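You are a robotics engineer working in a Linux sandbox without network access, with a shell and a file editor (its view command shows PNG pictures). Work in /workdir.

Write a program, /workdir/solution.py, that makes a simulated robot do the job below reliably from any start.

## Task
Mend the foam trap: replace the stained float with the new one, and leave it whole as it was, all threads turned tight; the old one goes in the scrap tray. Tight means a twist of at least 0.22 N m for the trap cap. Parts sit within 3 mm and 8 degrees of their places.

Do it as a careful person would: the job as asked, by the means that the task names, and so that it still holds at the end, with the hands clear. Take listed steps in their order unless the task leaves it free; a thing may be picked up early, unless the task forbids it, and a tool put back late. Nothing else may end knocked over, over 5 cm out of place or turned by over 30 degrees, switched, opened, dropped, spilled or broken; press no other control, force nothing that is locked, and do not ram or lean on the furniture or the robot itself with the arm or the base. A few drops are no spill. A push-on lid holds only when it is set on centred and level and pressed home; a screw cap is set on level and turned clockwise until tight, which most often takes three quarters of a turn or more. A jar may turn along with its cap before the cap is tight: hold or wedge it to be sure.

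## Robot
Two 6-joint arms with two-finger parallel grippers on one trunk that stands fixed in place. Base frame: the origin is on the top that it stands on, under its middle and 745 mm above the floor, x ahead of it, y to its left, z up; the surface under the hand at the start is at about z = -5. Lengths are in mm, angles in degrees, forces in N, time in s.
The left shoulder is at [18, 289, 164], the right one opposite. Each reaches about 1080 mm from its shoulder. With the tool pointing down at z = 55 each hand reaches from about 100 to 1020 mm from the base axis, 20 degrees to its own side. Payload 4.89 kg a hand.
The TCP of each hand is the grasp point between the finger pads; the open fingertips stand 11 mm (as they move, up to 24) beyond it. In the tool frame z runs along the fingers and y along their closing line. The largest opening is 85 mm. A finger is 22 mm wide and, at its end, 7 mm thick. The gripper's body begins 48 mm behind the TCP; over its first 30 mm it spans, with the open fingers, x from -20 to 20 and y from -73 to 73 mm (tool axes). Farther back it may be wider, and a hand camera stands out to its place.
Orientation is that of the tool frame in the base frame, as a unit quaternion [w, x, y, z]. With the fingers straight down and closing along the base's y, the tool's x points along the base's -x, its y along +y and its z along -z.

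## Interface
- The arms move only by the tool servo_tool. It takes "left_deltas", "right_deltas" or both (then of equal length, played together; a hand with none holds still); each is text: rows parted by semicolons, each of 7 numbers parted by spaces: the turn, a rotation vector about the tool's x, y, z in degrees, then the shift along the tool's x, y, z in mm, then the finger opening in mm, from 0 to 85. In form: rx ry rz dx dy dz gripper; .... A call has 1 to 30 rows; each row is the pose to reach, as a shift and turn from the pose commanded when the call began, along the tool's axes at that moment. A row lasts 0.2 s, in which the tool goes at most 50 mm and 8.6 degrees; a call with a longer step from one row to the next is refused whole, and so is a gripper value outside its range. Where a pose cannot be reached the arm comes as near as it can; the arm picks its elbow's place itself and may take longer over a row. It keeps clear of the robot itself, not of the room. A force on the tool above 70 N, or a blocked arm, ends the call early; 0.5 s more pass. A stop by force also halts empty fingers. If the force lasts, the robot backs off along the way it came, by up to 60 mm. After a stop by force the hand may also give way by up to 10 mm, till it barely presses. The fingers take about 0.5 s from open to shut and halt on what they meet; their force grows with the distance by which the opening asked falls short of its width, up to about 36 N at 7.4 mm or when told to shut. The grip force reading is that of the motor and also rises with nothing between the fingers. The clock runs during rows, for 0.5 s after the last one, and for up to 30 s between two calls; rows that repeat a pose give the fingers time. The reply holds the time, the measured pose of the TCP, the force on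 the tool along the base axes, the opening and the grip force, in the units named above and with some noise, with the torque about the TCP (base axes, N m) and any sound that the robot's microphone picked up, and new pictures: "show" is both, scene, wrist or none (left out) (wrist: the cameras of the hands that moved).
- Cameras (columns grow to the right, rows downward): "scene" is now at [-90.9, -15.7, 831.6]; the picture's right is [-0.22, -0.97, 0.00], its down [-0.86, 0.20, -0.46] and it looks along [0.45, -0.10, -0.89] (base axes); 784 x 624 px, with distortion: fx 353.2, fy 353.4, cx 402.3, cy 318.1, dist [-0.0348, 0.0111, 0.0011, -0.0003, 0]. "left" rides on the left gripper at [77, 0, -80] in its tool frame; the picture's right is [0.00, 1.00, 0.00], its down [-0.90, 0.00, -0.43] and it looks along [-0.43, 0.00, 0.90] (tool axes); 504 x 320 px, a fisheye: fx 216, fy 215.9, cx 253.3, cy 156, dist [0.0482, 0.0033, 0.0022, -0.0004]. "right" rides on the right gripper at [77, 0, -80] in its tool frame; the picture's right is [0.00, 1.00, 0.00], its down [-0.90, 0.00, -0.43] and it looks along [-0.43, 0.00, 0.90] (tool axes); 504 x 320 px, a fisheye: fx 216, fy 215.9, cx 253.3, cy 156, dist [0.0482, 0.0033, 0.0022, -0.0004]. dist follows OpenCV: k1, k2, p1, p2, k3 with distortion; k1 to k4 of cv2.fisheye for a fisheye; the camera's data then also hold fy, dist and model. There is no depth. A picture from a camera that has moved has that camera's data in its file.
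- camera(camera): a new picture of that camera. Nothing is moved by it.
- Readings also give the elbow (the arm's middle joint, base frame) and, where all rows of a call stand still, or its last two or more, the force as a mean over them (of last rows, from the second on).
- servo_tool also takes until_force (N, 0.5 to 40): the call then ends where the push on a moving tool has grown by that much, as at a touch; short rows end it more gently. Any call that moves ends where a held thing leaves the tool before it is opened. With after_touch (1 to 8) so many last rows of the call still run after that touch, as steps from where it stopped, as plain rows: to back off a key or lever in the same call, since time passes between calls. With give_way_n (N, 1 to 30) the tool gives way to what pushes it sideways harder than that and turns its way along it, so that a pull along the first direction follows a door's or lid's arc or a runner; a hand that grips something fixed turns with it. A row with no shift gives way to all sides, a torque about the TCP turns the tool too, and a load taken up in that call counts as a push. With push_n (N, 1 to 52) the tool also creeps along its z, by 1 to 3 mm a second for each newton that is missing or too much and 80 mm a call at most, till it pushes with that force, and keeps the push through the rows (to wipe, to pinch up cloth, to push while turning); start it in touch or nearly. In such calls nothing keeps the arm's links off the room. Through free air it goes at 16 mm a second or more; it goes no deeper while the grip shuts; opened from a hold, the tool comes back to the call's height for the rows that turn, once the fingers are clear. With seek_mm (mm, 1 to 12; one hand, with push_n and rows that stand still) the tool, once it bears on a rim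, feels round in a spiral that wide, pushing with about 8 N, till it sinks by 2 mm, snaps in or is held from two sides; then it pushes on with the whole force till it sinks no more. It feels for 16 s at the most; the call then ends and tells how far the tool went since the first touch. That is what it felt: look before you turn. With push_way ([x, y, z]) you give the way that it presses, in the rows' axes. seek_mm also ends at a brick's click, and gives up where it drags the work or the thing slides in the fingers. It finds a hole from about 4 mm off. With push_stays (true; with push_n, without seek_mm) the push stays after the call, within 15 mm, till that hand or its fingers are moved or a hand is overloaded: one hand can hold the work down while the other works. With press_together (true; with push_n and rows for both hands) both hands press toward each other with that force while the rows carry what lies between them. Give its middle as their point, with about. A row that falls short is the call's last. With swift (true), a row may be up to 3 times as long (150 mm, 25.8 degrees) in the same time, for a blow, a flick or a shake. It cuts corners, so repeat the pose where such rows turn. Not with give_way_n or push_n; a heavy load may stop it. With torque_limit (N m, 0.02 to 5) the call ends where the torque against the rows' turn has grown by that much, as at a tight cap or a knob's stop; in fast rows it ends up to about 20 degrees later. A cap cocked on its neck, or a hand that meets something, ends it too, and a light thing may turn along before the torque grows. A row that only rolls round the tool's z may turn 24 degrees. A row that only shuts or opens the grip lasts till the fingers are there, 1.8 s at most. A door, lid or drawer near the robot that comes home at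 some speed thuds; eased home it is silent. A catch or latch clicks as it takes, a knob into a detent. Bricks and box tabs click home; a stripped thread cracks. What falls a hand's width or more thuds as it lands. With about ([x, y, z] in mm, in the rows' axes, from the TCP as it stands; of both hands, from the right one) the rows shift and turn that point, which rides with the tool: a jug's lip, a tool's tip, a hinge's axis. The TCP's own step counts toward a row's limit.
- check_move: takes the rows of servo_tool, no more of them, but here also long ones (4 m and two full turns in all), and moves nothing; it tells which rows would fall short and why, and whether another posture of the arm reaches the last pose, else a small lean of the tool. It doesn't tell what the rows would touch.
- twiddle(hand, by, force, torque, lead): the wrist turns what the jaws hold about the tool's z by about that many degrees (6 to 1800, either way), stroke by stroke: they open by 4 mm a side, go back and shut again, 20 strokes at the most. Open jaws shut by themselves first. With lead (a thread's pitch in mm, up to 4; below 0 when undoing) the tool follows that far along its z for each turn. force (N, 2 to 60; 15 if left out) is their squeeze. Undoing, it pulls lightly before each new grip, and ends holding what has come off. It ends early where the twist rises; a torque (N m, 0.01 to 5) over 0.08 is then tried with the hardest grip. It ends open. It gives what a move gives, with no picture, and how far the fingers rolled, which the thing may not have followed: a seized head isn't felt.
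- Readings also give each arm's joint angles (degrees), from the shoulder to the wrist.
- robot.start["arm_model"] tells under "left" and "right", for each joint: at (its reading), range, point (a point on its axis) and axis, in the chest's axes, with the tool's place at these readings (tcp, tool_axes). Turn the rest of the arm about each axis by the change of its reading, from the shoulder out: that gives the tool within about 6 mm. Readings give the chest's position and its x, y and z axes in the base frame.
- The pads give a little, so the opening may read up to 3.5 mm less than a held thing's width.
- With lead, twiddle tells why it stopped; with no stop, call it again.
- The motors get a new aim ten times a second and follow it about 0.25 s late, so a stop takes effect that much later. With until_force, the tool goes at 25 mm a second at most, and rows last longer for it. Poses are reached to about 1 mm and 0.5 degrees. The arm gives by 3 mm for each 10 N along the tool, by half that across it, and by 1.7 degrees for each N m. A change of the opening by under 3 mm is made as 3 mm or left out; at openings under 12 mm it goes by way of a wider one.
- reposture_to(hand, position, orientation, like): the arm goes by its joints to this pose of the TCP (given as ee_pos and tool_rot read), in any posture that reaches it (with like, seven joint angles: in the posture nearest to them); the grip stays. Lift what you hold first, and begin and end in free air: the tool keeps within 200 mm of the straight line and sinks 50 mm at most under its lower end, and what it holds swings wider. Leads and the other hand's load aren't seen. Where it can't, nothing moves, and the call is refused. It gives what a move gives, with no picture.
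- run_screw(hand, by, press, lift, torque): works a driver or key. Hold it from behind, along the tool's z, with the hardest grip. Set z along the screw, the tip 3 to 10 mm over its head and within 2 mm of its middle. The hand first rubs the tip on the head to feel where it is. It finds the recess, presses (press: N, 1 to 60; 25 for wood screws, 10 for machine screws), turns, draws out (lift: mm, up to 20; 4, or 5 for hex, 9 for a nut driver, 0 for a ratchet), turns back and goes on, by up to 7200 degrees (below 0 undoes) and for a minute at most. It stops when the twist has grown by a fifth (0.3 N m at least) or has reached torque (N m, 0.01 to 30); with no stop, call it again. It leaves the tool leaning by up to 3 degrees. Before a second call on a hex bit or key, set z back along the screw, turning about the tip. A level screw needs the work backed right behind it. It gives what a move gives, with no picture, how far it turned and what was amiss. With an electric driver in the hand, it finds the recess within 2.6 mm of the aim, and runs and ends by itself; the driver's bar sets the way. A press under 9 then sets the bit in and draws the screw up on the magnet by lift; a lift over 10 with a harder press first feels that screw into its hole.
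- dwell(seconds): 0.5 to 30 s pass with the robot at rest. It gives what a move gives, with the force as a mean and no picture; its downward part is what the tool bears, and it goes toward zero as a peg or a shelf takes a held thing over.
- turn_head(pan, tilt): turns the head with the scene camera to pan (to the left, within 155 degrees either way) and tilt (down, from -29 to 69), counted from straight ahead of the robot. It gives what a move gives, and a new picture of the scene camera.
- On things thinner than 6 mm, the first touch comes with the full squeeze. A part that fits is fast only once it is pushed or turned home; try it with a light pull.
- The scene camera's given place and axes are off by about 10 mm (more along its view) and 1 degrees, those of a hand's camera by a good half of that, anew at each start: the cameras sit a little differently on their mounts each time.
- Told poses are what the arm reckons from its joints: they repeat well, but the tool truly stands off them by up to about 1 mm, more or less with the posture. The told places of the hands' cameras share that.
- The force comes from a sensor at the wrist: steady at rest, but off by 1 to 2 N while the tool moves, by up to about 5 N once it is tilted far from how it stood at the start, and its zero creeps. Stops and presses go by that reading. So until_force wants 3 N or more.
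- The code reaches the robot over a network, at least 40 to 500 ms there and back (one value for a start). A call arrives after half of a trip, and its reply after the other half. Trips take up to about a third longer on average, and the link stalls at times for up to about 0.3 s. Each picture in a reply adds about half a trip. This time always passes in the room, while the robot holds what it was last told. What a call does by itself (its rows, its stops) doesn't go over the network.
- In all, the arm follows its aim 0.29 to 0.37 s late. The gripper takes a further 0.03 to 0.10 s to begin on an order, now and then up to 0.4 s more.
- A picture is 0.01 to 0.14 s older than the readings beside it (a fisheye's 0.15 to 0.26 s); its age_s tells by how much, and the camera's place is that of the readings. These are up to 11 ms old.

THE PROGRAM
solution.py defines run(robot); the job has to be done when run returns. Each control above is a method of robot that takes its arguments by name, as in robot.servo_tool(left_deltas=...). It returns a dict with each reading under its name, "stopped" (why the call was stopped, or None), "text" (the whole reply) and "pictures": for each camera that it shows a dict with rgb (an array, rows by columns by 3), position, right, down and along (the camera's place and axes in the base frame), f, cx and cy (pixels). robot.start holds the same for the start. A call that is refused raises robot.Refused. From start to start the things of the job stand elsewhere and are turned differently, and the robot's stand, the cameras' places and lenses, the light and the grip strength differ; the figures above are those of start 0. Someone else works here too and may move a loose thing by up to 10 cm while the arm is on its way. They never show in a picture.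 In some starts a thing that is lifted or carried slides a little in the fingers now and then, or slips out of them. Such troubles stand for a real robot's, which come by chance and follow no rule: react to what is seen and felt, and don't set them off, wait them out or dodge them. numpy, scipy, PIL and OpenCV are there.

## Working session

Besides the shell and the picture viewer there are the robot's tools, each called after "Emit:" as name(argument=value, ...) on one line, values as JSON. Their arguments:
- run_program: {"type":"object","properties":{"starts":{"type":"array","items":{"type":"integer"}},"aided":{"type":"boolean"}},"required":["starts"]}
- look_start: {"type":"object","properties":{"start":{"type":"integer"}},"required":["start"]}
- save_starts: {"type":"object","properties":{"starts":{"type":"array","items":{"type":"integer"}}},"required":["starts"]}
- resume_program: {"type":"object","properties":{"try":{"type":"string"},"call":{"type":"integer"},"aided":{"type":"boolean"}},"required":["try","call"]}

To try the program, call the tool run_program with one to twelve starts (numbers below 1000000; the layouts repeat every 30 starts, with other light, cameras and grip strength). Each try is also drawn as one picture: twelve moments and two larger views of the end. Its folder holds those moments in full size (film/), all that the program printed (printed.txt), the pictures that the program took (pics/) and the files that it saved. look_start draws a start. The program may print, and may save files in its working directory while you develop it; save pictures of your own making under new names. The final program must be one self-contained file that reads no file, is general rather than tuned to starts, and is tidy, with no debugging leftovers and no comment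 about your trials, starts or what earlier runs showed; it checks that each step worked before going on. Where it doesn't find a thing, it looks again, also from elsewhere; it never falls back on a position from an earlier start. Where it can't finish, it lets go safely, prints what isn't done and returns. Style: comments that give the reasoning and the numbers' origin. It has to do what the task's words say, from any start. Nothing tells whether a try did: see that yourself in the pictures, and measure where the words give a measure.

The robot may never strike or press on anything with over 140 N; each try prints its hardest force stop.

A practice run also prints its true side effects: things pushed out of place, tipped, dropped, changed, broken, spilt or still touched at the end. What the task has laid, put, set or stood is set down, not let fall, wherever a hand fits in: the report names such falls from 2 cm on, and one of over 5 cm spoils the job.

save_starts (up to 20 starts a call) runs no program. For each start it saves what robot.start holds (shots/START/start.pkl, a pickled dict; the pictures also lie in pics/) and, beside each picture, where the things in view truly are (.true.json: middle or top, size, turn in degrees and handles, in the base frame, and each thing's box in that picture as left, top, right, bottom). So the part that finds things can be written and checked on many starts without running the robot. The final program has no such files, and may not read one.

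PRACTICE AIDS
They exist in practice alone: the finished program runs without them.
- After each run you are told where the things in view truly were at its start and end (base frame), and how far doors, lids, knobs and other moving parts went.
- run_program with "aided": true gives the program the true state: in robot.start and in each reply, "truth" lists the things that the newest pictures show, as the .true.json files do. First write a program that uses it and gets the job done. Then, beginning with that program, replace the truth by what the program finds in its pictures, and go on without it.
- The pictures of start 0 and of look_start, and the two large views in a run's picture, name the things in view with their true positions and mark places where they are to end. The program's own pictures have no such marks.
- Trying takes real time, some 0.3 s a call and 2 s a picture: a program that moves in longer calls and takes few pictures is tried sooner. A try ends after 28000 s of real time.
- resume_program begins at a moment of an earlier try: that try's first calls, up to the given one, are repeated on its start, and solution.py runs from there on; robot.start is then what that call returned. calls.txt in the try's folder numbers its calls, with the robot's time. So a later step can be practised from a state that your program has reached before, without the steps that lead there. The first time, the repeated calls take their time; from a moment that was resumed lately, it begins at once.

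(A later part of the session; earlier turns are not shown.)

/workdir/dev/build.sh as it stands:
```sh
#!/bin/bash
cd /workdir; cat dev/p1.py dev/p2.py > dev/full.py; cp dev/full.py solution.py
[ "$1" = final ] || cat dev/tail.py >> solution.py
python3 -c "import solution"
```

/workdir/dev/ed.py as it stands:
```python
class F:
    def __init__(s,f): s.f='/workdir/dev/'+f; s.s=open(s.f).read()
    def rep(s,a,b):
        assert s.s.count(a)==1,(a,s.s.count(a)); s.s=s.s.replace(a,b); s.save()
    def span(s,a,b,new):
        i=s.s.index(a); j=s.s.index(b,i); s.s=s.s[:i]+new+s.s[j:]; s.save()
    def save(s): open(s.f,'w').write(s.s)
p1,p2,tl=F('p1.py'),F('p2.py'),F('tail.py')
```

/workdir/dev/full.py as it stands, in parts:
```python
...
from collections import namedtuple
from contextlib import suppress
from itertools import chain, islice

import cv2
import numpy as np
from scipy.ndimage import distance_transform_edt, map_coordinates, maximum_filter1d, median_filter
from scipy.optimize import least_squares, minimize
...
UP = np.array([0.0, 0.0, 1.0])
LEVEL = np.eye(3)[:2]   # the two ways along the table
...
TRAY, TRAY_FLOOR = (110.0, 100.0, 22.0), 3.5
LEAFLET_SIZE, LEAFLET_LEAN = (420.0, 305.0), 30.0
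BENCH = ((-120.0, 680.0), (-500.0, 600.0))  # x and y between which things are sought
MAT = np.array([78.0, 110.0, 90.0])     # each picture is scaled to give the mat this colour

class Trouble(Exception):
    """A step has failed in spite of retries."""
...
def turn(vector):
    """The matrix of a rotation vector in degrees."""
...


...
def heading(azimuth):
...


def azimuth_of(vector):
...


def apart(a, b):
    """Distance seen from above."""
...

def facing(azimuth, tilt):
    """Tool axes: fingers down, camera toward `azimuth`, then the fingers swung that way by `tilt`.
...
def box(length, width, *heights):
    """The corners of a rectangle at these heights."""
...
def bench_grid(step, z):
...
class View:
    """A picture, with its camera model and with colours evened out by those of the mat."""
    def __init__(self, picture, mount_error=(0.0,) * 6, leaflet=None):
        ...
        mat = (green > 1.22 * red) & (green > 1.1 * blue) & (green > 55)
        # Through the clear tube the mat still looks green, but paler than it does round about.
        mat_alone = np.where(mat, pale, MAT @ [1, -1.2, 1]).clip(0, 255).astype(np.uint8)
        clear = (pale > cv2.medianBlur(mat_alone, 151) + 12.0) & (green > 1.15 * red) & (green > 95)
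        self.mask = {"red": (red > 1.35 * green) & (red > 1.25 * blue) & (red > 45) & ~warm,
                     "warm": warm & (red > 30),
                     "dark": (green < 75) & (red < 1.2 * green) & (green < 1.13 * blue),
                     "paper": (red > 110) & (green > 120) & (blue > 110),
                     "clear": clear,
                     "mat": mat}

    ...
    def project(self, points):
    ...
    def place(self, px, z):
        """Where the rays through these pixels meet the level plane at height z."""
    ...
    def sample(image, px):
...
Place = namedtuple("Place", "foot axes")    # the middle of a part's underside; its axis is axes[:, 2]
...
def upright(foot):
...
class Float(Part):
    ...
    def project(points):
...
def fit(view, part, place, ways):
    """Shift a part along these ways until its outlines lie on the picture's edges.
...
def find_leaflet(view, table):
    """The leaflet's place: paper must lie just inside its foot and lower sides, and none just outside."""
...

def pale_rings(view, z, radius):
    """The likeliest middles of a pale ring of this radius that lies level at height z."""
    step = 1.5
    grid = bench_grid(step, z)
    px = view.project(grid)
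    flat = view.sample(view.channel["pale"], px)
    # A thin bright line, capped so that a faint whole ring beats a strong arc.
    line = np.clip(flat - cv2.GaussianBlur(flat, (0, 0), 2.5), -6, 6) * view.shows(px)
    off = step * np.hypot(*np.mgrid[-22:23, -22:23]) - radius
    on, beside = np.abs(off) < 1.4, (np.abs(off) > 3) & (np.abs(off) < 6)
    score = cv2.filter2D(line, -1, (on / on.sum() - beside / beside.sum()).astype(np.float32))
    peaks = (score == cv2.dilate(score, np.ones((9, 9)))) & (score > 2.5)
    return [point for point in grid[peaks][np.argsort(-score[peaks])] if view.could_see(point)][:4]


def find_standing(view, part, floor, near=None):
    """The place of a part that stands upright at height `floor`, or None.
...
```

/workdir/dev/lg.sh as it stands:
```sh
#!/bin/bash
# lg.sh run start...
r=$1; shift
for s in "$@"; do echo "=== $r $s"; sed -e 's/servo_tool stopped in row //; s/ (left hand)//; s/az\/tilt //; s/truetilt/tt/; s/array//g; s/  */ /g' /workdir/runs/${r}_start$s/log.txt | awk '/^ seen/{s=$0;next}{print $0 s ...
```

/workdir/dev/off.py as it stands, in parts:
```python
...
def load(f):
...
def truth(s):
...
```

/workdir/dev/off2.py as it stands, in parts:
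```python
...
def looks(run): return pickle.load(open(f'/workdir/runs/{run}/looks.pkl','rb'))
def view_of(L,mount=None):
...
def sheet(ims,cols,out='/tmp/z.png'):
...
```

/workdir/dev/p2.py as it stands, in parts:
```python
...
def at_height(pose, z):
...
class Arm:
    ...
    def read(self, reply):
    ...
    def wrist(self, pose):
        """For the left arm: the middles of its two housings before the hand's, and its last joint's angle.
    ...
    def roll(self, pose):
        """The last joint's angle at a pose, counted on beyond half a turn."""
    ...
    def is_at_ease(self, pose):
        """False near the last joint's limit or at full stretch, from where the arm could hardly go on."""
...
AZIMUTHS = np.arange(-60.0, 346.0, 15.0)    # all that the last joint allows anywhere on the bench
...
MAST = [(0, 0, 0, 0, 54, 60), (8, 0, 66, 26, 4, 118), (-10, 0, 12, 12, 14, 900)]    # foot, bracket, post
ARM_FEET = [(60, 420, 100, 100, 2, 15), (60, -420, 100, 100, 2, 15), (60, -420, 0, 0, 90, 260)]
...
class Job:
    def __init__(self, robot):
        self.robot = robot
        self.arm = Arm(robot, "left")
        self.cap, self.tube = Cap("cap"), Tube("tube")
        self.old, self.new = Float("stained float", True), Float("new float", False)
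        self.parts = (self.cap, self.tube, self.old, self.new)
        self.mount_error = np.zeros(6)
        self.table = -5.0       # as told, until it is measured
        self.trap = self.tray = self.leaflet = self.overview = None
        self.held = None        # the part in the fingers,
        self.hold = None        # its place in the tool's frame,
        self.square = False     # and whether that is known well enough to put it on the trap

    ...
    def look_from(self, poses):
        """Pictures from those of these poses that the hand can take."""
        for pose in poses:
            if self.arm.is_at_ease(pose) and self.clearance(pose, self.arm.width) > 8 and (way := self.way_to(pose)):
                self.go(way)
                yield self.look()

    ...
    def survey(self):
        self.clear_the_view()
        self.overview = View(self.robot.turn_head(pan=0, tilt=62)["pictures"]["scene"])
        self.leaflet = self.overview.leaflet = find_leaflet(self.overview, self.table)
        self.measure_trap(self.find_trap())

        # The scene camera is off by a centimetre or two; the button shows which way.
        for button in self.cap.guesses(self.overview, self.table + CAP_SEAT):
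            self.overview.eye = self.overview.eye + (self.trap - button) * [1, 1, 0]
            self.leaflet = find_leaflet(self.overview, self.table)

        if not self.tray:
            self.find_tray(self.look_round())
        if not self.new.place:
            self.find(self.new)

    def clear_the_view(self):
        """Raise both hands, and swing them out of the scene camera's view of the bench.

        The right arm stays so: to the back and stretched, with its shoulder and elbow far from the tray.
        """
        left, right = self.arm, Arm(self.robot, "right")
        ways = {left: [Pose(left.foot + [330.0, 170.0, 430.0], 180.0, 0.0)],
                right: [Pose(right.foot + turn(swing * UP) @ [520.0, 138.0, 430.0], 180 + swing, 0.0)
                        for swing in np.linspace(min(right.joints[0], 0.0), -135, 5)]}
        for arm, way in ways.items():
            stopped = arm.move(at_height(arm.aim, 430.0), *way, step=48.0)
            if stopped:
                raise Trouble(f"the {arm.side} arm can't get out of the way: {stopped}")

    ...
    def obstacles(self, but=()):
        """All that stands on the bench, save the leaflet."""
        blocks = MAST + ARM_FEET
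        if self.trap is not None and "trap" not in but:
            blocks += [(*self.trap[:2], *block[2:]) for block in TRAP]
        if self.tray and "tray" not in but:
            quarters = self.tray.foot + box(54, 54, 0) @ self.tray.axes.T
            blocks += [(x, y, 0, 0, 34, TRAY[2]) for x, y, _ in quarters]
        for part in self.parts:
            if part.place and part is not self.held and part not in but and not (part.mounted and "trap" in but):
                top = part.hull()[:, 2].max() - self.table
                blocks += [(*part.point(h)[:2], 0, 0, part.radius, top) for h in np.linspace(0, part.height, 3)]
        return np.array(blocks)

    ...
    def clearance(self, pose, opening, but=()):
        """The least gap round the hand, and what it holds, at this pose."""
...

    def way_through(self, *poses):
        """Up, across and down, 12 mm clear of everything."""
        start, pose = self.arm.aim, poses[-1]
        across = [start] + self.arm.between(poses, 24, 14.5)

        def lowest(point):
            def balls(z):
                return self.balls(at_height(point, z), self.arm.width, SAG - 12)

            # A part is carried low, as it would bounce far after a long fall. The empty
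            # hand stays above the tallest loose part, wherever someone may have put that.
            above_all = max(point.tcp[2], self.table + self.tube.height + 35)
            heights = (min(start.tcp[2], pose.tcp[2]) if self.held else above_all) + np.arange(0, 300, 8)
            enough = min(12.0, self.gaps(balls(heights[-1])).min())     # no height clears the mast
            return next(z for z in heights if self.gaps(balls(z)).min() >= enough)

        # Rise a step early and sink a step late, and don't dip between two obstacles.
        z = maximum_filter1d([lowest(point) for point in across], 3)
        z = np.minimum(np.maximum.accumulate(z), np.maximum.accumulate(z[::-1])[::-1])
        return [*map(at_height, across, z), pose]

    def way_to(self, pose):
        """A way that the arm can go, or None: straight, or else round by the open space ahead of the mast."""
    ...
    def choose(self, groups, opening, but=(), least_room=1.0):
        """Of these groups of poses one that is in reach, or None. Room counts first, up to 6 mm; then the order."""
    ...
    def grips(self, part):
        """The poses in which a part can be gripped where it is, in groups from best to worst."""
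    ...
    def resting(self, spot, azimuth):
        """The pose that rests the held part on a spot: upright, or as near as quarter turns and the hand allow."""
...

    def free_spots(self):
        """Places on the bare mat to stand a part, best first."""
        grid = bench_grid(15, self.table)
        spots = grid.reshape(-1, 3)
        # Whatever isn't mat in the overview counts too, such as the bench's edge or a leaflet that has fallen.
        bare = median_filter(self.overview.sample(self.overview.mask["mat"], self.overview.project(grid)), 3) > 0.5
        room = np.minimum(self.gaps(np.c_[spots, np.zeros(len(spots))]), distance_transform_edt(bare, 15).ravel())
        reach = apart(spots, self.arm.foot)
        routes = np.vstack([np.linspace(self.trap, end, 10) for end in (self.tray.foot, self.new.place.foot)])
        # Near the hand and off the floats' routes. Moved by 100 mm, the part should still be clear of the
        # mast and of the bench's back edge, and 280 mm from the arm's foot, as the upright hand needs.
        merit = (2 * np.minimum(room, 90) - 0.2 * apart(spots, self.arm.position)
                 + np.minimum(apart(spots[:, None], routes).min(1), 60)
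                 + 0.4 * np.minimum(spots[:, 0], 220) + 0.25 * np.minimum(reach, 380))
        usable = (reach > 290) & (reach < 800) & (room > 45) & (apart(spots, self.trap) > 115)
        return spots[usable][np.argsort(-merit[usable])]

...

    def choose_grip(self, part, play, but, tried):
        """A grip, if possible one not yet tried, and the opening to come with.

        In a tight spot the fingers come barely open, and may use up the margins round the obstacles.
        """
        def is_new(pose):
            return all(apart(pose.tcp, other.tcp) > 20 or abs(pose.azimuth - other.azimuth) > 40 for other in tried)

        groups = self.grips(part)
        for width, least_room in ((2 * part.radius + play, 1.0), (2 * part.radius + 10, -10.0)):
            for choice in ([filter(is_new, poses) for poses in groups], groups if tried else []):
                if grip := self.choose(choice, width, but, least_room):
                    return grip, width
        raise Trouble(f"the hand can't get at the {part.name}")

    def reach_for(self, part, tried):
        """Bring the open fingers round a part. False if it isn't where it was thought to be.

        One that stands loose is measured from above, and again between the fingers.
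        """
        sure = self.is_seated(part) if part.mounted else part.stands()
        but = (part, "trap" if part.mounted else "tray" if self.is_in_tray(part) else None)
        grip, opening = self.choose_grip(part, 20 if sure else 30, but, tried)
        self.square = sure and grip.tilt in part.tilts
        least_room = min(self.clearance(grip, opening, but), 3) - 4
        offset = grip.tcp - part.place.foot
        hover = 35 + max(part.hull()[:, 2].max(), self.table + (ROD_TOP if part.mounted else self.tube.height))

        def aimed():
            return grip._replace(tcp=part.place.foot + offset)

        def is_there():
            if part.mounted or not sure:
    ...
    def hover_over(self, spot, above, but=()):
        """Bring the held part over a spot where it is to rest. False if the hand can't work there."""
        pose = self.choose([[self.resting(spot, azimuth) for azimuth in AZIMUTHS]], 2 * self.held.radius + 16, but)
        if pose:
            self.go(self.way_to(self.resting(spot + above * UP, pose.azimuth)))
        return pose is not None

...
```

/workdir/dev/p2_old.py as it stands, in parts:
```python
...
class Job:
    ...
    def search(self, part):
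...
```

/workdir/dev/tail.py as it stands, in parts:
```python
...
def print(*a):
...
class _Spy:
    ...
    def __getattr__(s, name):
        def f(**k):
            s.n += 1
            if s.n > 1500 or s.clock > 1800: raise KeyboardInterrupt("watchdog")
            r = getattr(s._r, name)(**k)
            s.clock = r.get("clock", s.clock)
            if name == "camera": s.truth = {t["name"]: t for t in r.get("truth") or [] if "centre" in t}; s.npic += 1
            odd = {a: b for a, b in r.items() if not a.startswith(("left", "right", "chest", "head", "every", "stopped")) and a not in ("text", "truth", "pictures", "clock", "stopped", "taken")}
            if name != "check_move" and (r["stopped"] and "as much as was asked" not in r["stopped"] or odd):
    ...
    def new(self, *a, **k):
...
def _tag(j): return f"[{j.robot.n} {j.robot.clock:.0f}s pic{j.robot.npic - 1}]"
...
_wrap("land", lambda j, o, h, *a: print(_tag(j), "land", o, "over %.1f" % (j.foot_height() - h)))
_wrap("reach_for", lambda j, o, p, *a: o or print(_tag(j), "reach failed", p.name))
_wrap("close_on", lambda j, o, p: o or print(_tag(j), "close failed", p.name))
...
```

```bash
cd /workdir && python3 - <<'E'
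exec(open('/workdir/dev/ed.py').read())
p2.rep("left.foot + [330.0, 170.0, 430.0]","left.foot + [340.0, -20.0, 430.0]")
# carton
p1.rep("from scipy.ndimage import distance_transform_edt,","from scipy.ndimage import binary_opening, distance_transform_edt,")
p1.rep("from contextlib import suppress\n","from contextlib import suppress\nfrom copy import copy\n")
p1.rep("LEAFLET_SIZE, LEAFLET_LEAN = (420.0, 305.0), 30.0\n","LEAFLET_SIZE, LEAFLET_LEAN = (420.0, 305.0), 30.0\nCARTON_TOP = 90.0\n")
p1.rep('''                     "clear": clear,
''','''                     "card": (red > 1.05 * blue) & (red > 0.83 * green) & (red < 1.2 * green),
                     "clear": clear,
''')
p1.rep('''def pale_rings(view''','''def find_carton(view, table):
    """Points of the table, 20 mm apart, that the carton of spares covers or hides."""
    grid = bench_grid(20, table) + [200, -150, 0]   # it stands beyond the work, by the bench's edge
    card = view.sample(view.mask["card"], view.project(grid)) > 0.5
    return grid[binary_opening(card, np.ones((3, 3)))]


def pale_rings(view''')
p2.rep('''        self.trap = self.tray = self.leaflet = self.overview = None
''','''        self.trap = self.tray = self.leaflet = self.overview = None
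        self.carton = []
''')
p2.rep('''            self.leaflet = find_leaflet(self.overview, self.table)

        if not self.tray:''','''            self.leaflet = find_leaflet(self.overview, self.table)
        self.carton = find_carton(self.overview, self.table)

        if not self.tray:''')
p2.rep('''        blocks = MAST + ARM_FEET
''','''        blocks = MAST + ARM_FEET + [(x, y, 0, 0, 30, CARTON_TOP) for x, y, _ in self.carton]
''')
# handy
p2.rep('''            if self.arm.is_at_ease(pose) and self.clearance(pose, self.arm.width) > 8 and (way := self.way_to(pose)):
''','''            if self.is_roomy(pose, self.arm.width) and (way := self.way_to(pose)):
''')
p2.rep('''    def way_through(self''','''    def is_roomy(self, pose, opening):
        return self.arm.is_at_ease(pose) and self.clearance(pose, opening) > 8

    def way_through(self''')
p2.rep('''    def free_spots(self):''','''    def leaves_handy(self, pose):
        """False if the held part, let go at this pose, would lie so that the hand can't stand it up."""
        part, axes = copy(self.held), facing(*pose[1:])
        part.place = Place(pose.tcp + axes @ self.hold.foot, axes @ self.hold.axes)
        return abs(part.place.axes[2, 2]) > 0.5 or any(self.is_roomy(grip, 85) for grip in chain(*self.grips(part)[:2]))

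    def free_spots(self):''')
p2.rep('''        pose = self.choose([[self.resting(spot, azimuth) for azimuth in AZIMUTHS]], 2 * self.held.radius + 16, but)
''','''        poses = [self.resting(spot, azimuth) for azimuth in AZIMUTHS]
        pose = self.choose([filter(self.leaves_handy, poses), poses], 2 * self.held.radius + 16, but)
''')
p2.rep('''        # mast and of the bench's back edge, and 280 mm from the arm's foot, as the upright hand needs.
''','''        # mast and of the bench's back edge, and 280 to 750 mm from the arm's foot, where the hand is at ease.
''')
p2.rep("+ 0.25 * np.minimum(reach, 380))","+ 0.25 * np.minimum(reach, 380) - 0.4 * np.maximum(reach, 650))")
E
dev/build.sh && python3 - <<'E'
exec(open('/workdir/dev/off2.py').read())
import glob,re
best={}
for f in sorted(glob.glob('runs/0[23]*_start*/pics/00[3-9]_scene.png')):
    s=int(re.search(r'start(\d+)',f).group(1)); best[s]=f
B={}
for s in range(100):
    T=truth(s)
    if 'beer line spares box' in T: B[s%30]=T['beer line spares box']
B[14]=dict(centre=np.array([604,-411,41.]),yaw=-77)
ims=[];o=[]
for s,f in sorted(best.items()):
    v=View(load(f)); P=find_carton(v,-5)
    out=f"{s} n={len(P)} {P[:,0].min():.0f} {P[:,1].max():.0f}" if len(P) else f"{s} NONE"
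    if s%30 in B and len(P):
        t=B[s%30]; R=turn(t['yaw']*UP)
        cs=t['centre']+box(200,130,0)@R.T
        out+=f" {[int(apart(P,c).min()) for c in cs]}"
    o.append(out)
    if len(ims)<12 and len(P) and (P[:,0].min()<470 or P[:,1].max()>-180):
        im=np.array(v.picture['rgb']).copy()
        for q in v.project(P): cv2.circle(im,tuple(int(a) for a in q),2,(255,0,255),-1)
        ims.append(cv2.resize(im[100:560],None,fx=0.45,fy=0.45,interpolation=cv2.INTER_AREA))
print(' | '.join(o))
if ims: sheet(ims,4)
# the lying cap of 033/104
class R: start=pickle.load(open('shots/74/start.pkl','rb'))
j=Job(R); L=looks('033_start104')[20]; j.trap=L['trap']; j.table=L['table']; j.leaflet=Place(*L['leaflet']); j.tray=Place(*L['tray'])
for mid,az in (([452.3,-277.1,23],32),([461,-263,23],-45)):
    ax=turn(az*UP)@turn([0,90,0]); j.cap.place=Place(np.array(mid)-14.5*ax[:,2],ax)
    for g in chain(*j.grips(j.cap)[:2]):
        if abs(j.arm.roll(g))<200: print(az,g[1:],j.arm.is_at_ease(g),round(j.arm.roll(g)),round(np.linalg.norm(j.arm.wrist(g)[1]-j.arm.shoulder)),round(j.clearance(g,84,(j.cap,))))
E
```

```text
4 n=112 540 230 [32, 73, 6, 5] | 14 n=435 520 230 [2, 12, 7, 10] | 15 n=573 440 390 [23, 6, 27, 6] | 16 n=335 500 90 [21, 39, 15, 6] | 17 n=261 520 70 [19, 68, 20, 19] | 18 n=292 580 330 | 19 n=292 620 390 | 20 n=402 520 210 [8, 14, 22, 6] | 21 n=222 560 130 [14, 20, 11, 4] | 22 n=272 440 330 [11, 12, 9, 3] | 23 n=231 600 -90 [18, 27, 13, 8] | 24 n=266 600 10 [15, 34, 9, 6] | 26 n=184 620 -270 [58, 17, 42, 5] | 28 n=394 580 350 [5, 18, 10, 1] | 29 n=165 640 -310 [37, 8, 29, 8] | 30 n=211 560 430 [5, 36, 10, 8] | 31 n=466 440 350 | 32 n=359 540 -30 | 33 n=189 600 -330 [24, 8, 25, 6] | 34 n=186 600 -290 [37, 46, 25, 5] | 35 n=128 660 -370 [40, 16, 46, 8] | 36 n=352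 500 250 [3, 12, 16, 9] | 37 n=142 640 -230 [69, 3, 56, 3] | 38 n=148 600 -370 [28, 34, 16, 10] | 40 n=128 620 -450 [34, 36, 28, 4] | 41 n=157 540 -450 [13, 2, 22, 8] | 42 n=157 600 -370 [18, 14, 17, 11] | 43 n=128 660 -330 [31, 3, 26, 8] | 44 n=221 540 270 [21, 12, 18, 10] | 45 n=395 500 130 [29, 23, 16, 6] | 46 n=111 520 -450 [28, 26, 15, 6] | 47 n=91 560 50 [82, 95, 26, 19] | 48 n=449 540 290 | 49 n=217 640 70 | 50 n=185 580 -330 [55, 14, 48, 6] | 51 n=222 540 150 [12, 1, 33, 4] | 52 n=274 620 210 [8, 12, 14, 3] | 53 n=265 580 -110 [25, 46, 10, 8] | 54 n=149 620 -330 [43, 54, 15, 6] | 55 n=185 560 370 [50, 20, 44, 5] | 56 n=305 580 210 [19, 10, 33, 5] | 57 n=422 500 210 [27, 18, 6, 3] | 58 n=354 600 350 [14, 6, 20, 1] | 59 n=133 600 -390 [13, 26, 8, 8] | 74 n=391 540 50 [21, 12, 13, 10] | 100 n=163 600 -410 [6, 9, 30, 4] | 101 n=222 560 -290 [32, 2, 34, 8] | 102 n=223 600 -210 [25, 32, 3, 11] | 103 n=135 640 -310 [11, 3, 26, 8] | 104 n=465 540 230 [30, 31, 18, 10] | 105 n=494 480 290 [4, 6, 16, 6] | 106 n=151 500 -390 [2, 26, 15, 6] | 107 n=93 560 -510 [44, 62, 26, 19] | 108 n=329 580 270 | 109 n=147 620 -190 | 110 n=243 560 210 [34, 8, 32, 6] | 111 n=261 560 170 [14, 1, 17, 4] | 134 n=393 540 270 [21, 12, 21, 10]
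32 (np.float64(31.999999999999993), -30) True -108 701 -25
32 (np.float64(212.0), 58) True 53 723 -41
-45 (np.float64(-45.00000000000001), -30) False -176 828 11
-45 (np.float64(315.0), -30) False 184 828 11
-45 (np.float64(135.0), 58) False 2 942 -6
```

```bash
cd /workdir && python3 - <<'E'
exec(open('/workdir/dev/ed.py').read())
p1.rep('''(red > 1.05 * blue) & (red > 0.83 * green) & (red < 1.2 * green),''','''(red > 1.08 * blue) & (red > 0.83 * green) & (red < 1.2 * green) & (red < 160),''')
E
dev/build.sh && cat > dev/carton_check.py <<'E'
exec(open('/workdir/dev/off2.py').read())
import glob,re
best={}
for f in sorted(glob.glob('runs/0[23]*_start*/pics/00[3-9]_scene.png')):
    s=int(re.search(r'start(\d+)',f).group(1)); best[s]=f
B={}
for s in range(100):
    T=truth(s)
    if 'beer line spares box' in T: B[s%30]=T['beer line spares box']
B[14]=dict(centre=np.array([604,-411,41.]),yaw=-77)
ims=[];o=[]
for s,f in sorted(best.items()):
    v=View(load(f)); P=find_carton(v,-5)
    out=f"{s} n={len(P)} {P[:,0].min():.0f} {P[:,1].max():.0f}" if len(P) else f"{s} NONE"
    if s%30 in B and len(P):
        t=B[s%30]; R=turn(t['yaw']*UP)
        cs=t['centre']+box(200,130,0)@R.T
        out+=f" {max(int(apart(P,c).min()) for c in cs)}"
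    o.append(out)
    if len(ims)<12 and len(P) and (P[:,0].min()<470 or P[:,1].max()>-180 or s in(26,37,50)):
        im=np.array(v.picture['rgb']).copy()
        for q in v.project(P): cv2.circle(im,tuple(int(a) for a in q),2,(255,0,255),-1)
        ims.append(cv2.resize(im[100:560],None,fx=0.45,fy=0.45,interpolation=cv2.INTER_AREA))
print(' | '.join(o))
if ims: sheet(ims,4)
E
python3 dev/carton_check.py
```

```text
4 n=101 540 -310 73 | 14 n=127 520 -310 12 | 15 n=133 500 -330 27 | 16 n=110 500 -450 39 | 17 n=73 520 -490 68 | 18 n=128 580 -210 | 19 n=124 620 -190 | 20 n=115 520 -330 22 | 21 n=138 560 -370 20 | 22 n=130 640 -270 12 | 23 n=136 600 -310 27 | 24 n=125 600 -310 34 | 26 n=142 620 -370 58 | 28 n=127 600 -250 18 | 29 n=147 640 -390 37 | 30 n=141 560 430 36 | 31 n=131 540 -370 | 32 n=125 540 -270 | 33 n=131 600 -410 25 | 34 n=115 600 -290 53 | 35 n=127 660 -370 46 | 36 n=121 500 -370 16 | 37 n=137 640 -230 69 | 38 n=141 600 -370 34 | 40 n=119 620 -450 36 | 41 n=113 540 -450 22 | 42 n=130 600 -370 18 | 43 n=127 660 -330 31 | 44 n=136 540 -310 21 | 45 n=140 500 -350 29 | 46 n=103 520 -450 28 | 47 n=48 560 -550 95 | 48 n=122 540 -210 | 49 n=130 640 -190 | 50 n=140 580 -330 55 | 51 n=122 540 -330 33 | 52 n=124 620 -250 14 | 53 n=123 580 -330 46 | 54 n=135 620 -330 54 | 55 n=145 640 -390 50 | 56 n=129 580 -350 33 | 57 n=129 560 -370 27 | 58 n=126 620 -230 20 | 59 n=132 600 -390 26 | 74 n=122 540 -310 21 | 100 n=138 600 -410 30 | 101 n=115 560 -450 34 | 102 n=139 600 -390 32 | 103 n=129 640 -310 26 | 104 n=136 540 -330 31 | 105 n=121 480 -310 16 | 106 n=107 500 -430 39 | 107 n=70 560 -510 68 | 108 n=122 580 -230 | 109 n=126 620 -190 | 110 n=128 560 -310 34 | 111 n=124 560 -350 17 | 134 n=133 540 -310 21
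```

View /tmp/z.png

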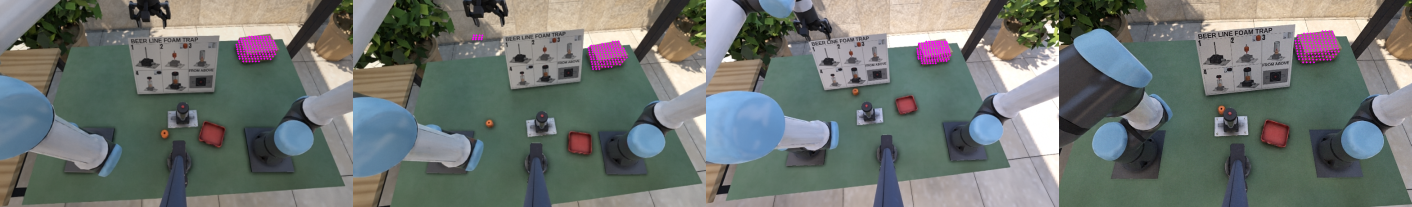

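Emit:
run_program(starts=[104,134,109], aided=true)

```text
start 104: the program ran to its end; ended at 388 s after 294 calls; force stops 0; side effects: none; picture: runs/034_start104/film.png
truly, at the start (base frame, mm): new float middle [7.0, 64.0, 13.0], turned -135.0 degrees; sight tube middle [150.0, 17.0, 81.0], turned -84.0 degrees; trap cap middle [150.0, 17.0, 136.0], turned -84.0 degrees; stained float middle [150.0, 17.0, 62.0], turned -84.0 degrees; scrap tray top [165.0, -133.0, 0.0], turned -83.0 degrees; leaflet middle [341.0, 158.0, 72.0], turned -40.0 degrees; scrap tray middle [165.0, -133.0, 7.0], turned -83.0 degrees; beer line spares box middle [604.0, -411.0, 41.0], turned -77.0 degrees
truly, at the end (base frame, mm): new float middle [7.0, 64.0, 13.0], turned -135.0 degrees; sight tube middle [269.0, -260.0, 41.0], turned -84.0 degrees; trap cap middle [314.0, -140.0, 11.0], turned 171.0 degrees; stained float middle [163.0, -137.0, 17.0], turned -79.0 degrees; scrap tray top [165.0, -133.0, 0.0], turned -83.0 degrees; leaflet middle [378.0, 166.0, 72.0], turned -41.0 degrees; scrap tray middle [165.0, -133.0, 7.0], turned -83.0 degrees
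Stopped: the new float could not be gripped. Not done: putting the new float on the rod; putting the tube back; screwing the cap on tight; making sure that the stained float is still in the tray.

start 134: the program ran to its end; ended at 561 s after 279 calls; force stops 0; side effects: none; picture: runs/034_start134/film.png
truly, at the start (base frame, mm): new float middle [130.0, 158.0, 13.0], turned -111.0 degrees; sight tube middle [150.0, 17.0, 81.0], turned -84.0 degrees; trap cap middle [150.0, 17.0, 136.0], turned -84.0 degrees; stained float middle [150.0, 17.0, 62.0], turned -84.0 degrees; scrap tray top [165.0, -133.0, 0.0], turned -83.0 degrees; leaflet middle [349.0, 222.0, 72.0], turned -56.0 degrees; beer line spares box middle [604.0, -411.0, 41.0], turned -77.0 degrees
truly, at the end (base frame, mm): new float middle [149.0, 17.0, 62.0], turned -112.0 degrees; sight tube middle [150.0, 16.0, 81.0], turned -84.0 degrees; trap cap middle [150.0, 17.0, 136.0], turned 152.0 degrees; stained float middle [166.0, -139.0, 17.0], turned -85.0 degrees; scrap tray top [165.0, -133.0, 0.0], turned -83.0 degrees; scrap tray middle [165.0, -133.0, 7.0], turned -83.0 degrees; leaflet middle [374.0, 235.0, 72.0], turned -61.0 degrees
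The trap is whole and tight with the new float in it; the stained one is in the tray.

start 109: the program ran to its end; ended at 589 s after 299 calls; force stops 0; side effects: none; picture: runs/034_start109/film.png
truly, at the start (base frame, mm): new float middle [332.0, 256.0, 8.0], turned -39.0 degrees; sight tube middle [262.0, 150.0, 77.0], turned -85.0 degrees; trap cap middle [262.0, 150.0, 131.0], turned -85.0 degrees; stained float middle [262.0, 150.0, 57.0], turned -85.0 degrees; scrap tray top [191.0, -47.0, -4.0], turned -111.0 degrees; leaflet middle [504.0, 271.0, 124.0], turned -88.0 degrees
truly, at the end (base frame, mm): new float middle [262.0, 150.0, 57.0], turned -39.0 degrees; sight tube middle [262.0, 149.0, 77.0], turned -86.0 degrees; trap cap middle [262.0, 150.0, 131.0], turned 151.0 degrees; stained float middle [186.0, -54.0, 12.0], turned -85.0 degrees; scrap tray top [191.0, -47.0, -4.0], turned -111.0 degrees; scrap tray middle [191.0, -47.0, 3.0], turned -111.0 degrees
The trap is whole and tight with the new float in it; the stained one is in the tray.
```

```bash
cd /workdir && dev/lg.sh 034 104 | cut -c1-200 | grep -v "screw az" | tail -50; python3 - <<'E'
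exec(open('/workdir/dev/off2.py').read())
import glob
ims=[]
for r in ['034_start104','034_start134','034_start109']:
    f=glob.glob(f'runs/{r}/pics/00[3-9]_scene.png')[0]
    ims.append(cv2.resize(np.array(Image.open(f).convert('RGB'))[60:560],(504,320),interpolation=cv2.INTER_AREA))
L=looks('034_start104')
for l in L[-6:]: ims.append(np.array(l['pic']['rgb'],np.uint8))
sheet(ims,3)
E
```

```text
=== 034 104
[29 47s pic7] survey trap [150.4 16.6 -3.7] mount [ 3.2 -1.5 2.8 -0.8 -0.3 0.3] tray [ 165.3 -133.7 -3.7] new [ 6.9 63.9 -3.7] leaflet [286. 46. -3.7] ERR [ 0.4 -0.4 -0.2]
[70 157s pic8] hold cap slid 0.0 az [281.8 0. ] mid_t [ 0. -0.1 13.3] h 166.7 w 53.6 ERR [ 0.3 -0.1 -0.5] tt 0
[76 166s pic9] hold cap slid 0.0 az [135. -0.1] mid_t [ 0. -0.1 13.3] h 61.3 w 53.6 ERR [ 0.8 -0. 0.2] tt 0
[78 175s pic9] land True over -0.4
[82 180s pic10] found cap [ 314.6 -140.1 14.5] ERR [ 0.6 -0.1 -0.2] tt 0
[92 198s pic11] hold tube slid 0.0 az [120. 0.] mid_t [-0.2 0.2 31.4] h 166.8 w 52.6 ERR [ 0.6 -0.4 0.1] tt 0
[97 205s pic12] hold tube slid 0.0 az [120. 0.1] mid_t [-0.2 0.2 31.4] h 61.2 w 52.6 ERR [ 1. 0.1 -0.5] tt 0
[99 214s pic12] land True over 0.0
[103 218s pic13] found tube [ 269.4 -259.9 45. ] ERR [0.4 0.1 0.3] tt 0
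[115 241s pic14] hold stained float slid 0.0 az [120. 40.] mid_t [-3.3 0. 14.1] h 166.7 w 33.5 ERR [ 0.2 -0.4 0.5] tt 0
[123 255s pic15] land True over 0.5
[127 260s pic16] found stained float [ 162.8 -137.7 20. ] ERR [-0.2 -0.7 -0.7] tt 0
[147 280s pic17] reach failed new float
[150 285s pic18] found new float [ 6.7 64.1 16.5] ERR [-0.3 0.1 -0.2] tt 0
[176 302s pic19] reach failed new float
[179 306s pic20] found new float [ 7.4 64. 16.5] ERR [ 0.4 -0. -0.2] tt 0
[204 321s pic21] reach failed new float
[207 326s pic22] found new float [ 7.2 64.2 16.5] ERR [ 0.2 0.2 -0.2] tt 0
[235 342s pic23] reach failed new float
[238 347s pic24] found new float [ 7.1 64.1 16.5] ERR [ 0.1 0.1 -0.2] tt 0
[264 361s pic25] reach failed new float
[267 366s pic26] found new float [ 7.1 63.6 16.5] ERR [ 0.1 -0.4 -0.2] tt 0
[290 382s pic27] reach failed new float
[293 387s pic28] found new float [ 6.9 63.8 16.5] ERR [-0.1 -0.2 -0.2] tt 0
Stopped: the new float could not be gripped. Not done: putting the new float on the rod; putting the tube back; screwing the cap on tight; making sure that the stained float is still in the tray.
```

View /tmp/z.png

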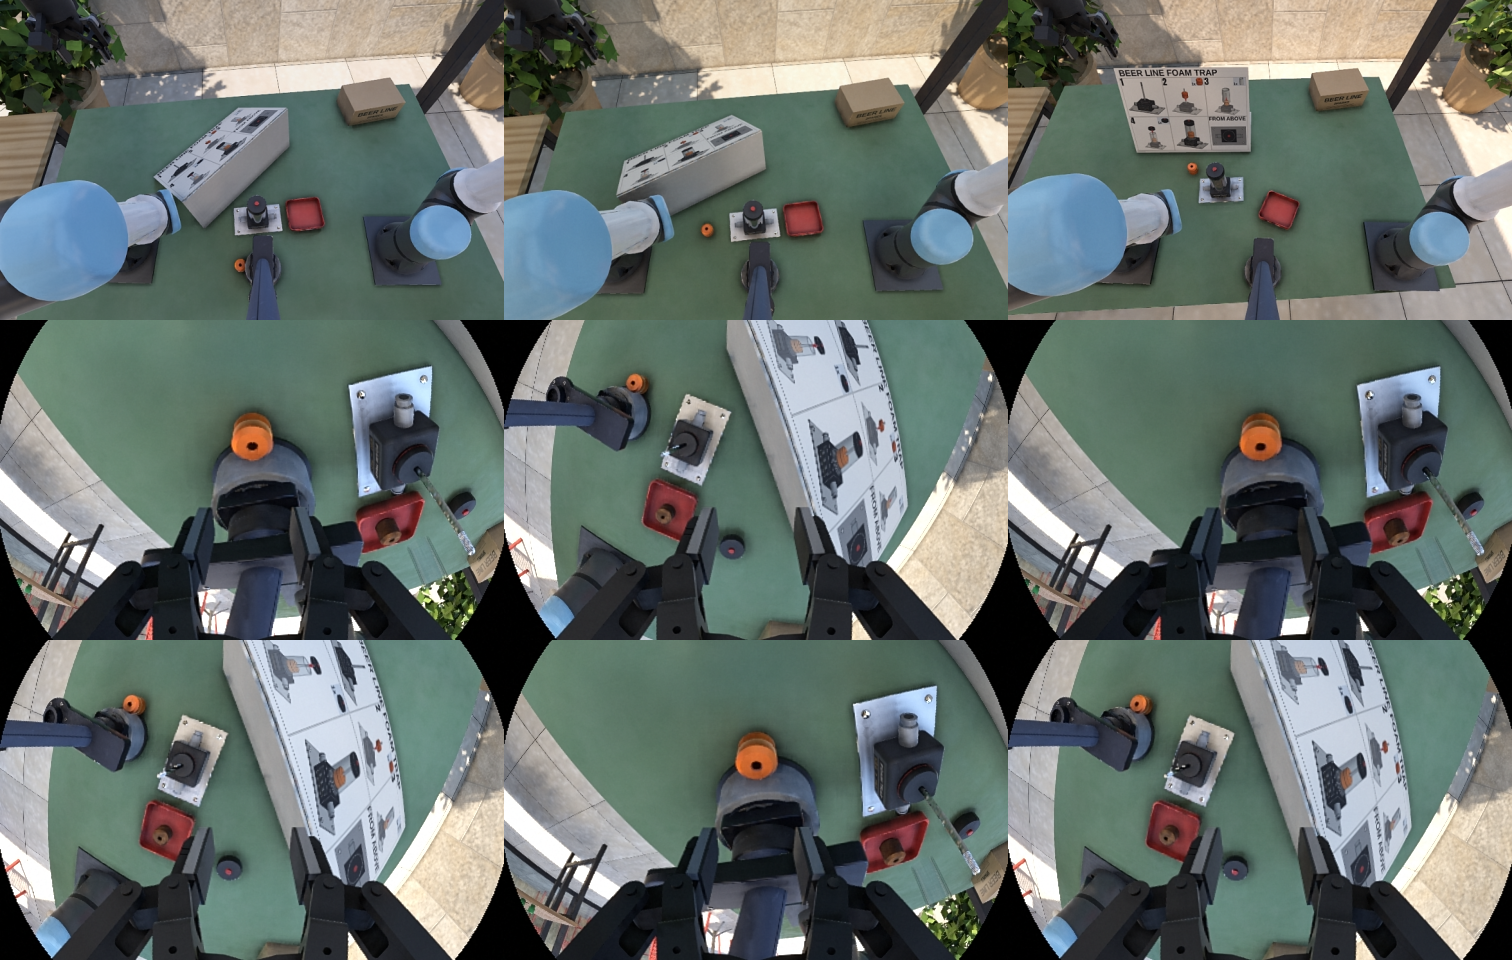

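```bash
cd /workdir && sed -n '140,150p;170,178p' runs/034_start104/calls.txt; python3 - <<'E'
exec(open('/workdir/dev/off2.py').read())
class R: start=pickle.load(open('shots/74/start.pkl','rb'))
LL=looks('034_start104')
for k in (17,19,21,23,25,27):
    L=LL[k]; j=Job(R); j.trap=L['trap']; j.table=L['table']; j.leaflet=Place(*L['leaflet']); j.tray=Place(*L['tray'])
    v=view_of(L); j.new.place=upright([7,64,j.table])
    pl,s=fit(v,j.new,j.new.place,LEVEL)
    az=azimuth_of(L['axes'][:,0]); tilt=np.degrees(np.arcsin(L['axes'][2,0]))
    g=[p for G in j.grips(j.new) for p in G if abs(p.azimuth-az)<3 and abs(p.tilt-tilt)<3][0]
    print(k,L['pos'],round(az),round(tilt),L['width'],pl.foot,s,find_standing(v,j.new,j.table) is not None,[round(j.clearance(g,w,(j.new,)),1) for w in(44,54)],[round(j.clearance(at_height(g,z),44,(j.new,)),1) for z in range(20,140,20)])
E
```

```text
140 268.4 s servo_tool
141 271.8 s servo_tool
142 271.9 s camera
143 273.6 s servo_tool
144 274.8 s servo_tool
145 276.0 s servo_tool
146 277.2 s servo_tool
147 280.4 s servo_tool
148 280.6 s check_move
149 285.2 s servo_tool
150 285.5 s camera
170 290.4 s check_move
171 294.4 s servo_tool
172 294.5 s camera
173 295.9 s servo_tool
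174 297.1 s servo_tool
175 298.3 s servo_tool
176 301.5 s servo_tool
177 301.7 s check_move
178 306.3 s servo_tool
17 [  7.6  66.4 121. ] 75 -15 50.4 [ 7.27 64.33 -3.75] 0.9895833333333334 True [np.float64(-2.1), np.float64(-0.1)] [np.float64(-2.1), np.float64(-2.1), np.float64(-2.1), np.float64(3.9), np.float64(13.5), np.float64(13.5)]
19 [  7.6  67.4 121.2] 75 -15 44.3 [ 7.01 64.1  -3.75] 1.0 True [np.float64(-2.1), np.float64(-0.1)] [np.float64(-2.1), np.float64(-2.1), np.float64(-2.1), np.float64(3.9), np.float64(13.5), np.float64(13.5)]
21 [  8.6  66.4 120.6] 75 -15 44.3 [ 7.03 64.71 -3.75] 0.9791666666666666 True [np.float64(-2.1), np.float64(-0.1)] [np.float64(-2.1), np.float64(-2.1), np.float64(-2.1), np.float64(3.9), np.float64(13.5), np.float64(13.5)]
23 [  8.4  67.  121.8] 75 -15 44.3 [ 7.14 64.52 -3.75] 0.9895833333333334 True [np.float64(-2.1), np.float64(-0.1)] [np.float64(-2.1), np.float64(-2.1), np.float64(-2.1), np.float64(3.9), np.float64(13.5), np.float64(13.5)]
25 [  7.8  66.7 121. ] 75 -15 44.3 [ 6.85 64.05 -3.75] 0.9895833333333334 True [np.float64(-2.1), np.float64(-0.1)] [np.float64(-2.1), np.float64(-2.1), np.float64(-2.1), np.float64(3.9), np.float64(13.5), np.float64(13.5)]
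27 [  7.6  66.1 121.4] 75 -15 44.3 [ 7.41 64.41 -3.75] 0.9791666666666666 True [np.float64(-2.1), np.float64(-0.1)] [np.float64(-2.1), np.float64(-2.1), np.float64(-2.1), np.float64(3.9), np.float64(13.5), np.float64(13.5)]
```

```bash
cd /workdir && python3 - <<'E'
exec(open('/workdir/dev/ed.py').read())
p2.span("    def choose_grip(self","    def reach_for(self",'''    def choose_grip(self, part, play, but, tried):
        """A grip, if possible one not yet tried; the opening to come with; and whether it is a regular one.

        In a tight spot the fingers come barely open, may use up the margins round the obstacles,
        and may take a loose part off the middle of their 22 mm width.
        """
        def is_new(pose):
            return all(apart(pose.tcp, other.tcp) > 20 or abs(pose.azimuth - other.azimuth) > 40 for other in tried)

        regular = self.grips(part)
        tight = [[pose._replace(tcp=pose.tcp + by * heading(pose.azimuth))
                  for pose in poses for by in ((0,) if part.mounted else (0, -6, 6))] for poses in regular]
        for groups, extra, least_room in ((regular, play, 1.0), (tight, 10, -10.0)):
            opening = 2 * part.radius + extra
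            for choice in ([filter(is_new, poses) for poses in groups], groups if tried else []):
                if grip := self.choose(choice, opening, but, least_room):
                    return grip, opening, groups is regular
        raise Trouble(f"the hand can't get at the {part.name}")

''')
p2.rep('''        grip, opening = self.choose_grip(part, 20 if sure else 30, but, tried)
        self.square = sure and grip.tilt in part.tilts
''','''        grip, opening, regular = self.choose_grip(part, 20 if sure else 30, but, tried)
        self.square = sure and (regular or part.mounted) and grip.tilt in part.tilts
''')
tl.rep('''o or print(_tag(j), "reach failed", p.name))''','''o or print(_tag(j), "reach failed", p.name, j.arm.aim))''')
tl.rep('''and a not in ("text",''','''and not a.startswith("hardest") and a not in ("text",''')
E
dev/build.sh
```

```text
(no output)
```

Emit:
run_program(starts=[104], aided=true)

```text
start 104: the program ran to its end; ended at 598 s after 320 calls; force stops 0; side effects: none; picture: runs/035_start104/film.png
truly, at the start (base frame, mm): new float middle [7.0, 64.0, 13.0], turned -135.0 degrees; sight tube middle [150.0, 17.0, 81.0], turned -84.0 degrees; trap cap middle [150.0, 17.0, 136.0], turned -84.0 degrees; stained float middle [150.0, 17.0, 62.0], turned -84.0 degrees; scrap tray top [165.0, -133.0, 0.0], turned -83.0 degrees; leaflet middle [341.0, 158.0, 72.0], turned -40.0 degrees; scrap tray middle [165.0, -133.0, 7.0], turned -83.0 degrees; beer line spares box middle [604.0, -411.0, 41.0], turned -77.0 degrees
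truly, at the end (base frame, mm): new float middle [150.0, 17.0, 62.0], turned -119.0 degrees; sight tube middle [150.0, 16.0, 81.0], turned -85.0 degrees; trap cap middle [150.0, 17.0, 136.0], turned 158.0 degrees; stained float middle [164.0, -135.0, 17.0], turned -84.0 degrees; scrap tray top [165.0, -133.0, 0.0], turned -83.0 degrees; scrap tray middle [165.0, -133.0, 7.0], turned -83.0 degrees; leaflet middle [376.0, 185.0, 72.0], turned -40.0 degrees
The trap is whole and tight with the new float in it; the stained one is in the tray.
```

```bash
cd /workdir && dev/lg.sh 035 104 | cut -c1-170 | grep -v "screw az" | tail -22; python3 - <<'E'
exec(open('/workdir/dev/off2.py').read())
print([(l['call'],l['truth']['leaflet']['centre'][:2]) for l in looks('035_start104') if 'leaflet' in l['truth']][::2])
E
dev/build.sh; cat dev/drop.py >> solution.py; cat >> solution.py <<'E'
SEED = 7
PROB = {"cap": 1.0, "tube": 0.4, "stained float": 0.2, "new float": 0.5}
E
```

```text
[177 320s pic20] land True over -1.6
[181 326s pic21] found new float [ 239.3 -272.5 16.5] ERR [ 0.3 0.5 -0.3] tt 0
[198 349s pic24] hold new float slid 0.0 az [135. 40.] mid_t [-3.5 -0.1 14.9] h 27.4 w 32.8 ERR [ 0.2 -0.4 0.1] tt 0
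[202 355s pic25] hold new float slid 0.0 az [135. 40.1] mid_t [-3.5 -0.1 14.9] h 168.2 w 32.8 ERR [ 0.3 -0. -0.1] tt 0
[209 375s pic25] land True over -0.1
[216 384s pic27] inspect new float True M [150.2 16.6 63.6] ERR [ 0.2 -0.4 -2.1] tt 0
[216 384s pic27] found new float M [150.2 16.6 63.6] ERR [ 0.2 -0.4 -2.1] tt 0
[229 402s pic30] hold tube slid 0.0 az [120. 0.] mid_t [ 0.4 0.2 31.3] h 27.9 w 52.6 ERR [ 0.3 -0. 0.2] tt 0
[233 407s pic31] hold tube slid 0.0 az [120. -0.1] mid_t [ 0.4 0.2 31.3] h 166.4 w 52.6 ERR [ 0.6 0.2 -0.3] tt 0
[240 427s pic31] land True over -0.3
[248 438s pic33] inspect tube True M [150.2 16.6 84.6] ERR [ 0.2 0.6 -0.2] tt 0
[248 438s pic33] found tube M [150.2 16.6 84.6] ERR [ 0.2 0.6 -0.2] tt 0
[259 455s pic36] hold cap slid 0.0 az [135. 0.] mid_t [-0. 0. 13.3] h 27.8 w 53.3 ERR [1.3 0.2 0.5] tt 0
[263 460s pic37] hold cap slid 0.0 az [120. 0.1] mid_t [-0. 0. 13.3] h 167.6 w 53.3 ERR [ 1. -0.7 0.3] tt 0
[265 467s pic37] land True over 0.6
[274 479s pic39] inspect cap True M [150.2 16.6 143.7] ERR [ 0.2 -0.4 -0.1] tt 0
[274 479s pic39] found cap M [150.2 16.6 143.7] ERR [ 0.2 -0.4 -0.1] tt 0
 [308 583s] 3: the torque grew by the amount asked [150.4, 16.5, 149.2] [1.2, -0.3, 1.1] w 52.6 
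[309 584s pic39] TIGHT az 83.0 twist 0.32
[316 592s pic41] inspect cap True M [150.2 16.6 139.1] ERR [ 0.2 -0.4 -0.7] tt 0
[319 596s pic42] found stained float [ 163.1 -135. 20. ] ERR [-0.9 0. -0.8] tt 0
The trap is whole and tight with the new float in it; the stained one is in the tray.
[(8, [372.0, 150.0]), (14, [372.0, 150.0]), (20, [372.0, 150.0]), (26, [372.0, 150.0]), (77, [372.0, 150.0]), (89, [372.0, 150.0]), (105, [372.0, 150.0]), (122, [372.0, 150.0]), (133, [372.0, 150.0]), (159, [376.0, 185.0]), (175, [376.0, 185.0]), (185, [376.0, 185.0]), (198, [376.0, 185.0]), (213, [376.0, 185.0]), (220, [376.0, 185.0]), (229, [376.0, 185.0]), (245, [376.0, 185.0]), (252, [376.0, 185.0]), (259, [376.0, 185.0]), (271, [376.0, 185.0]), (313, [376.0, 185.0]), (319, [376.0, 185.0])]
```

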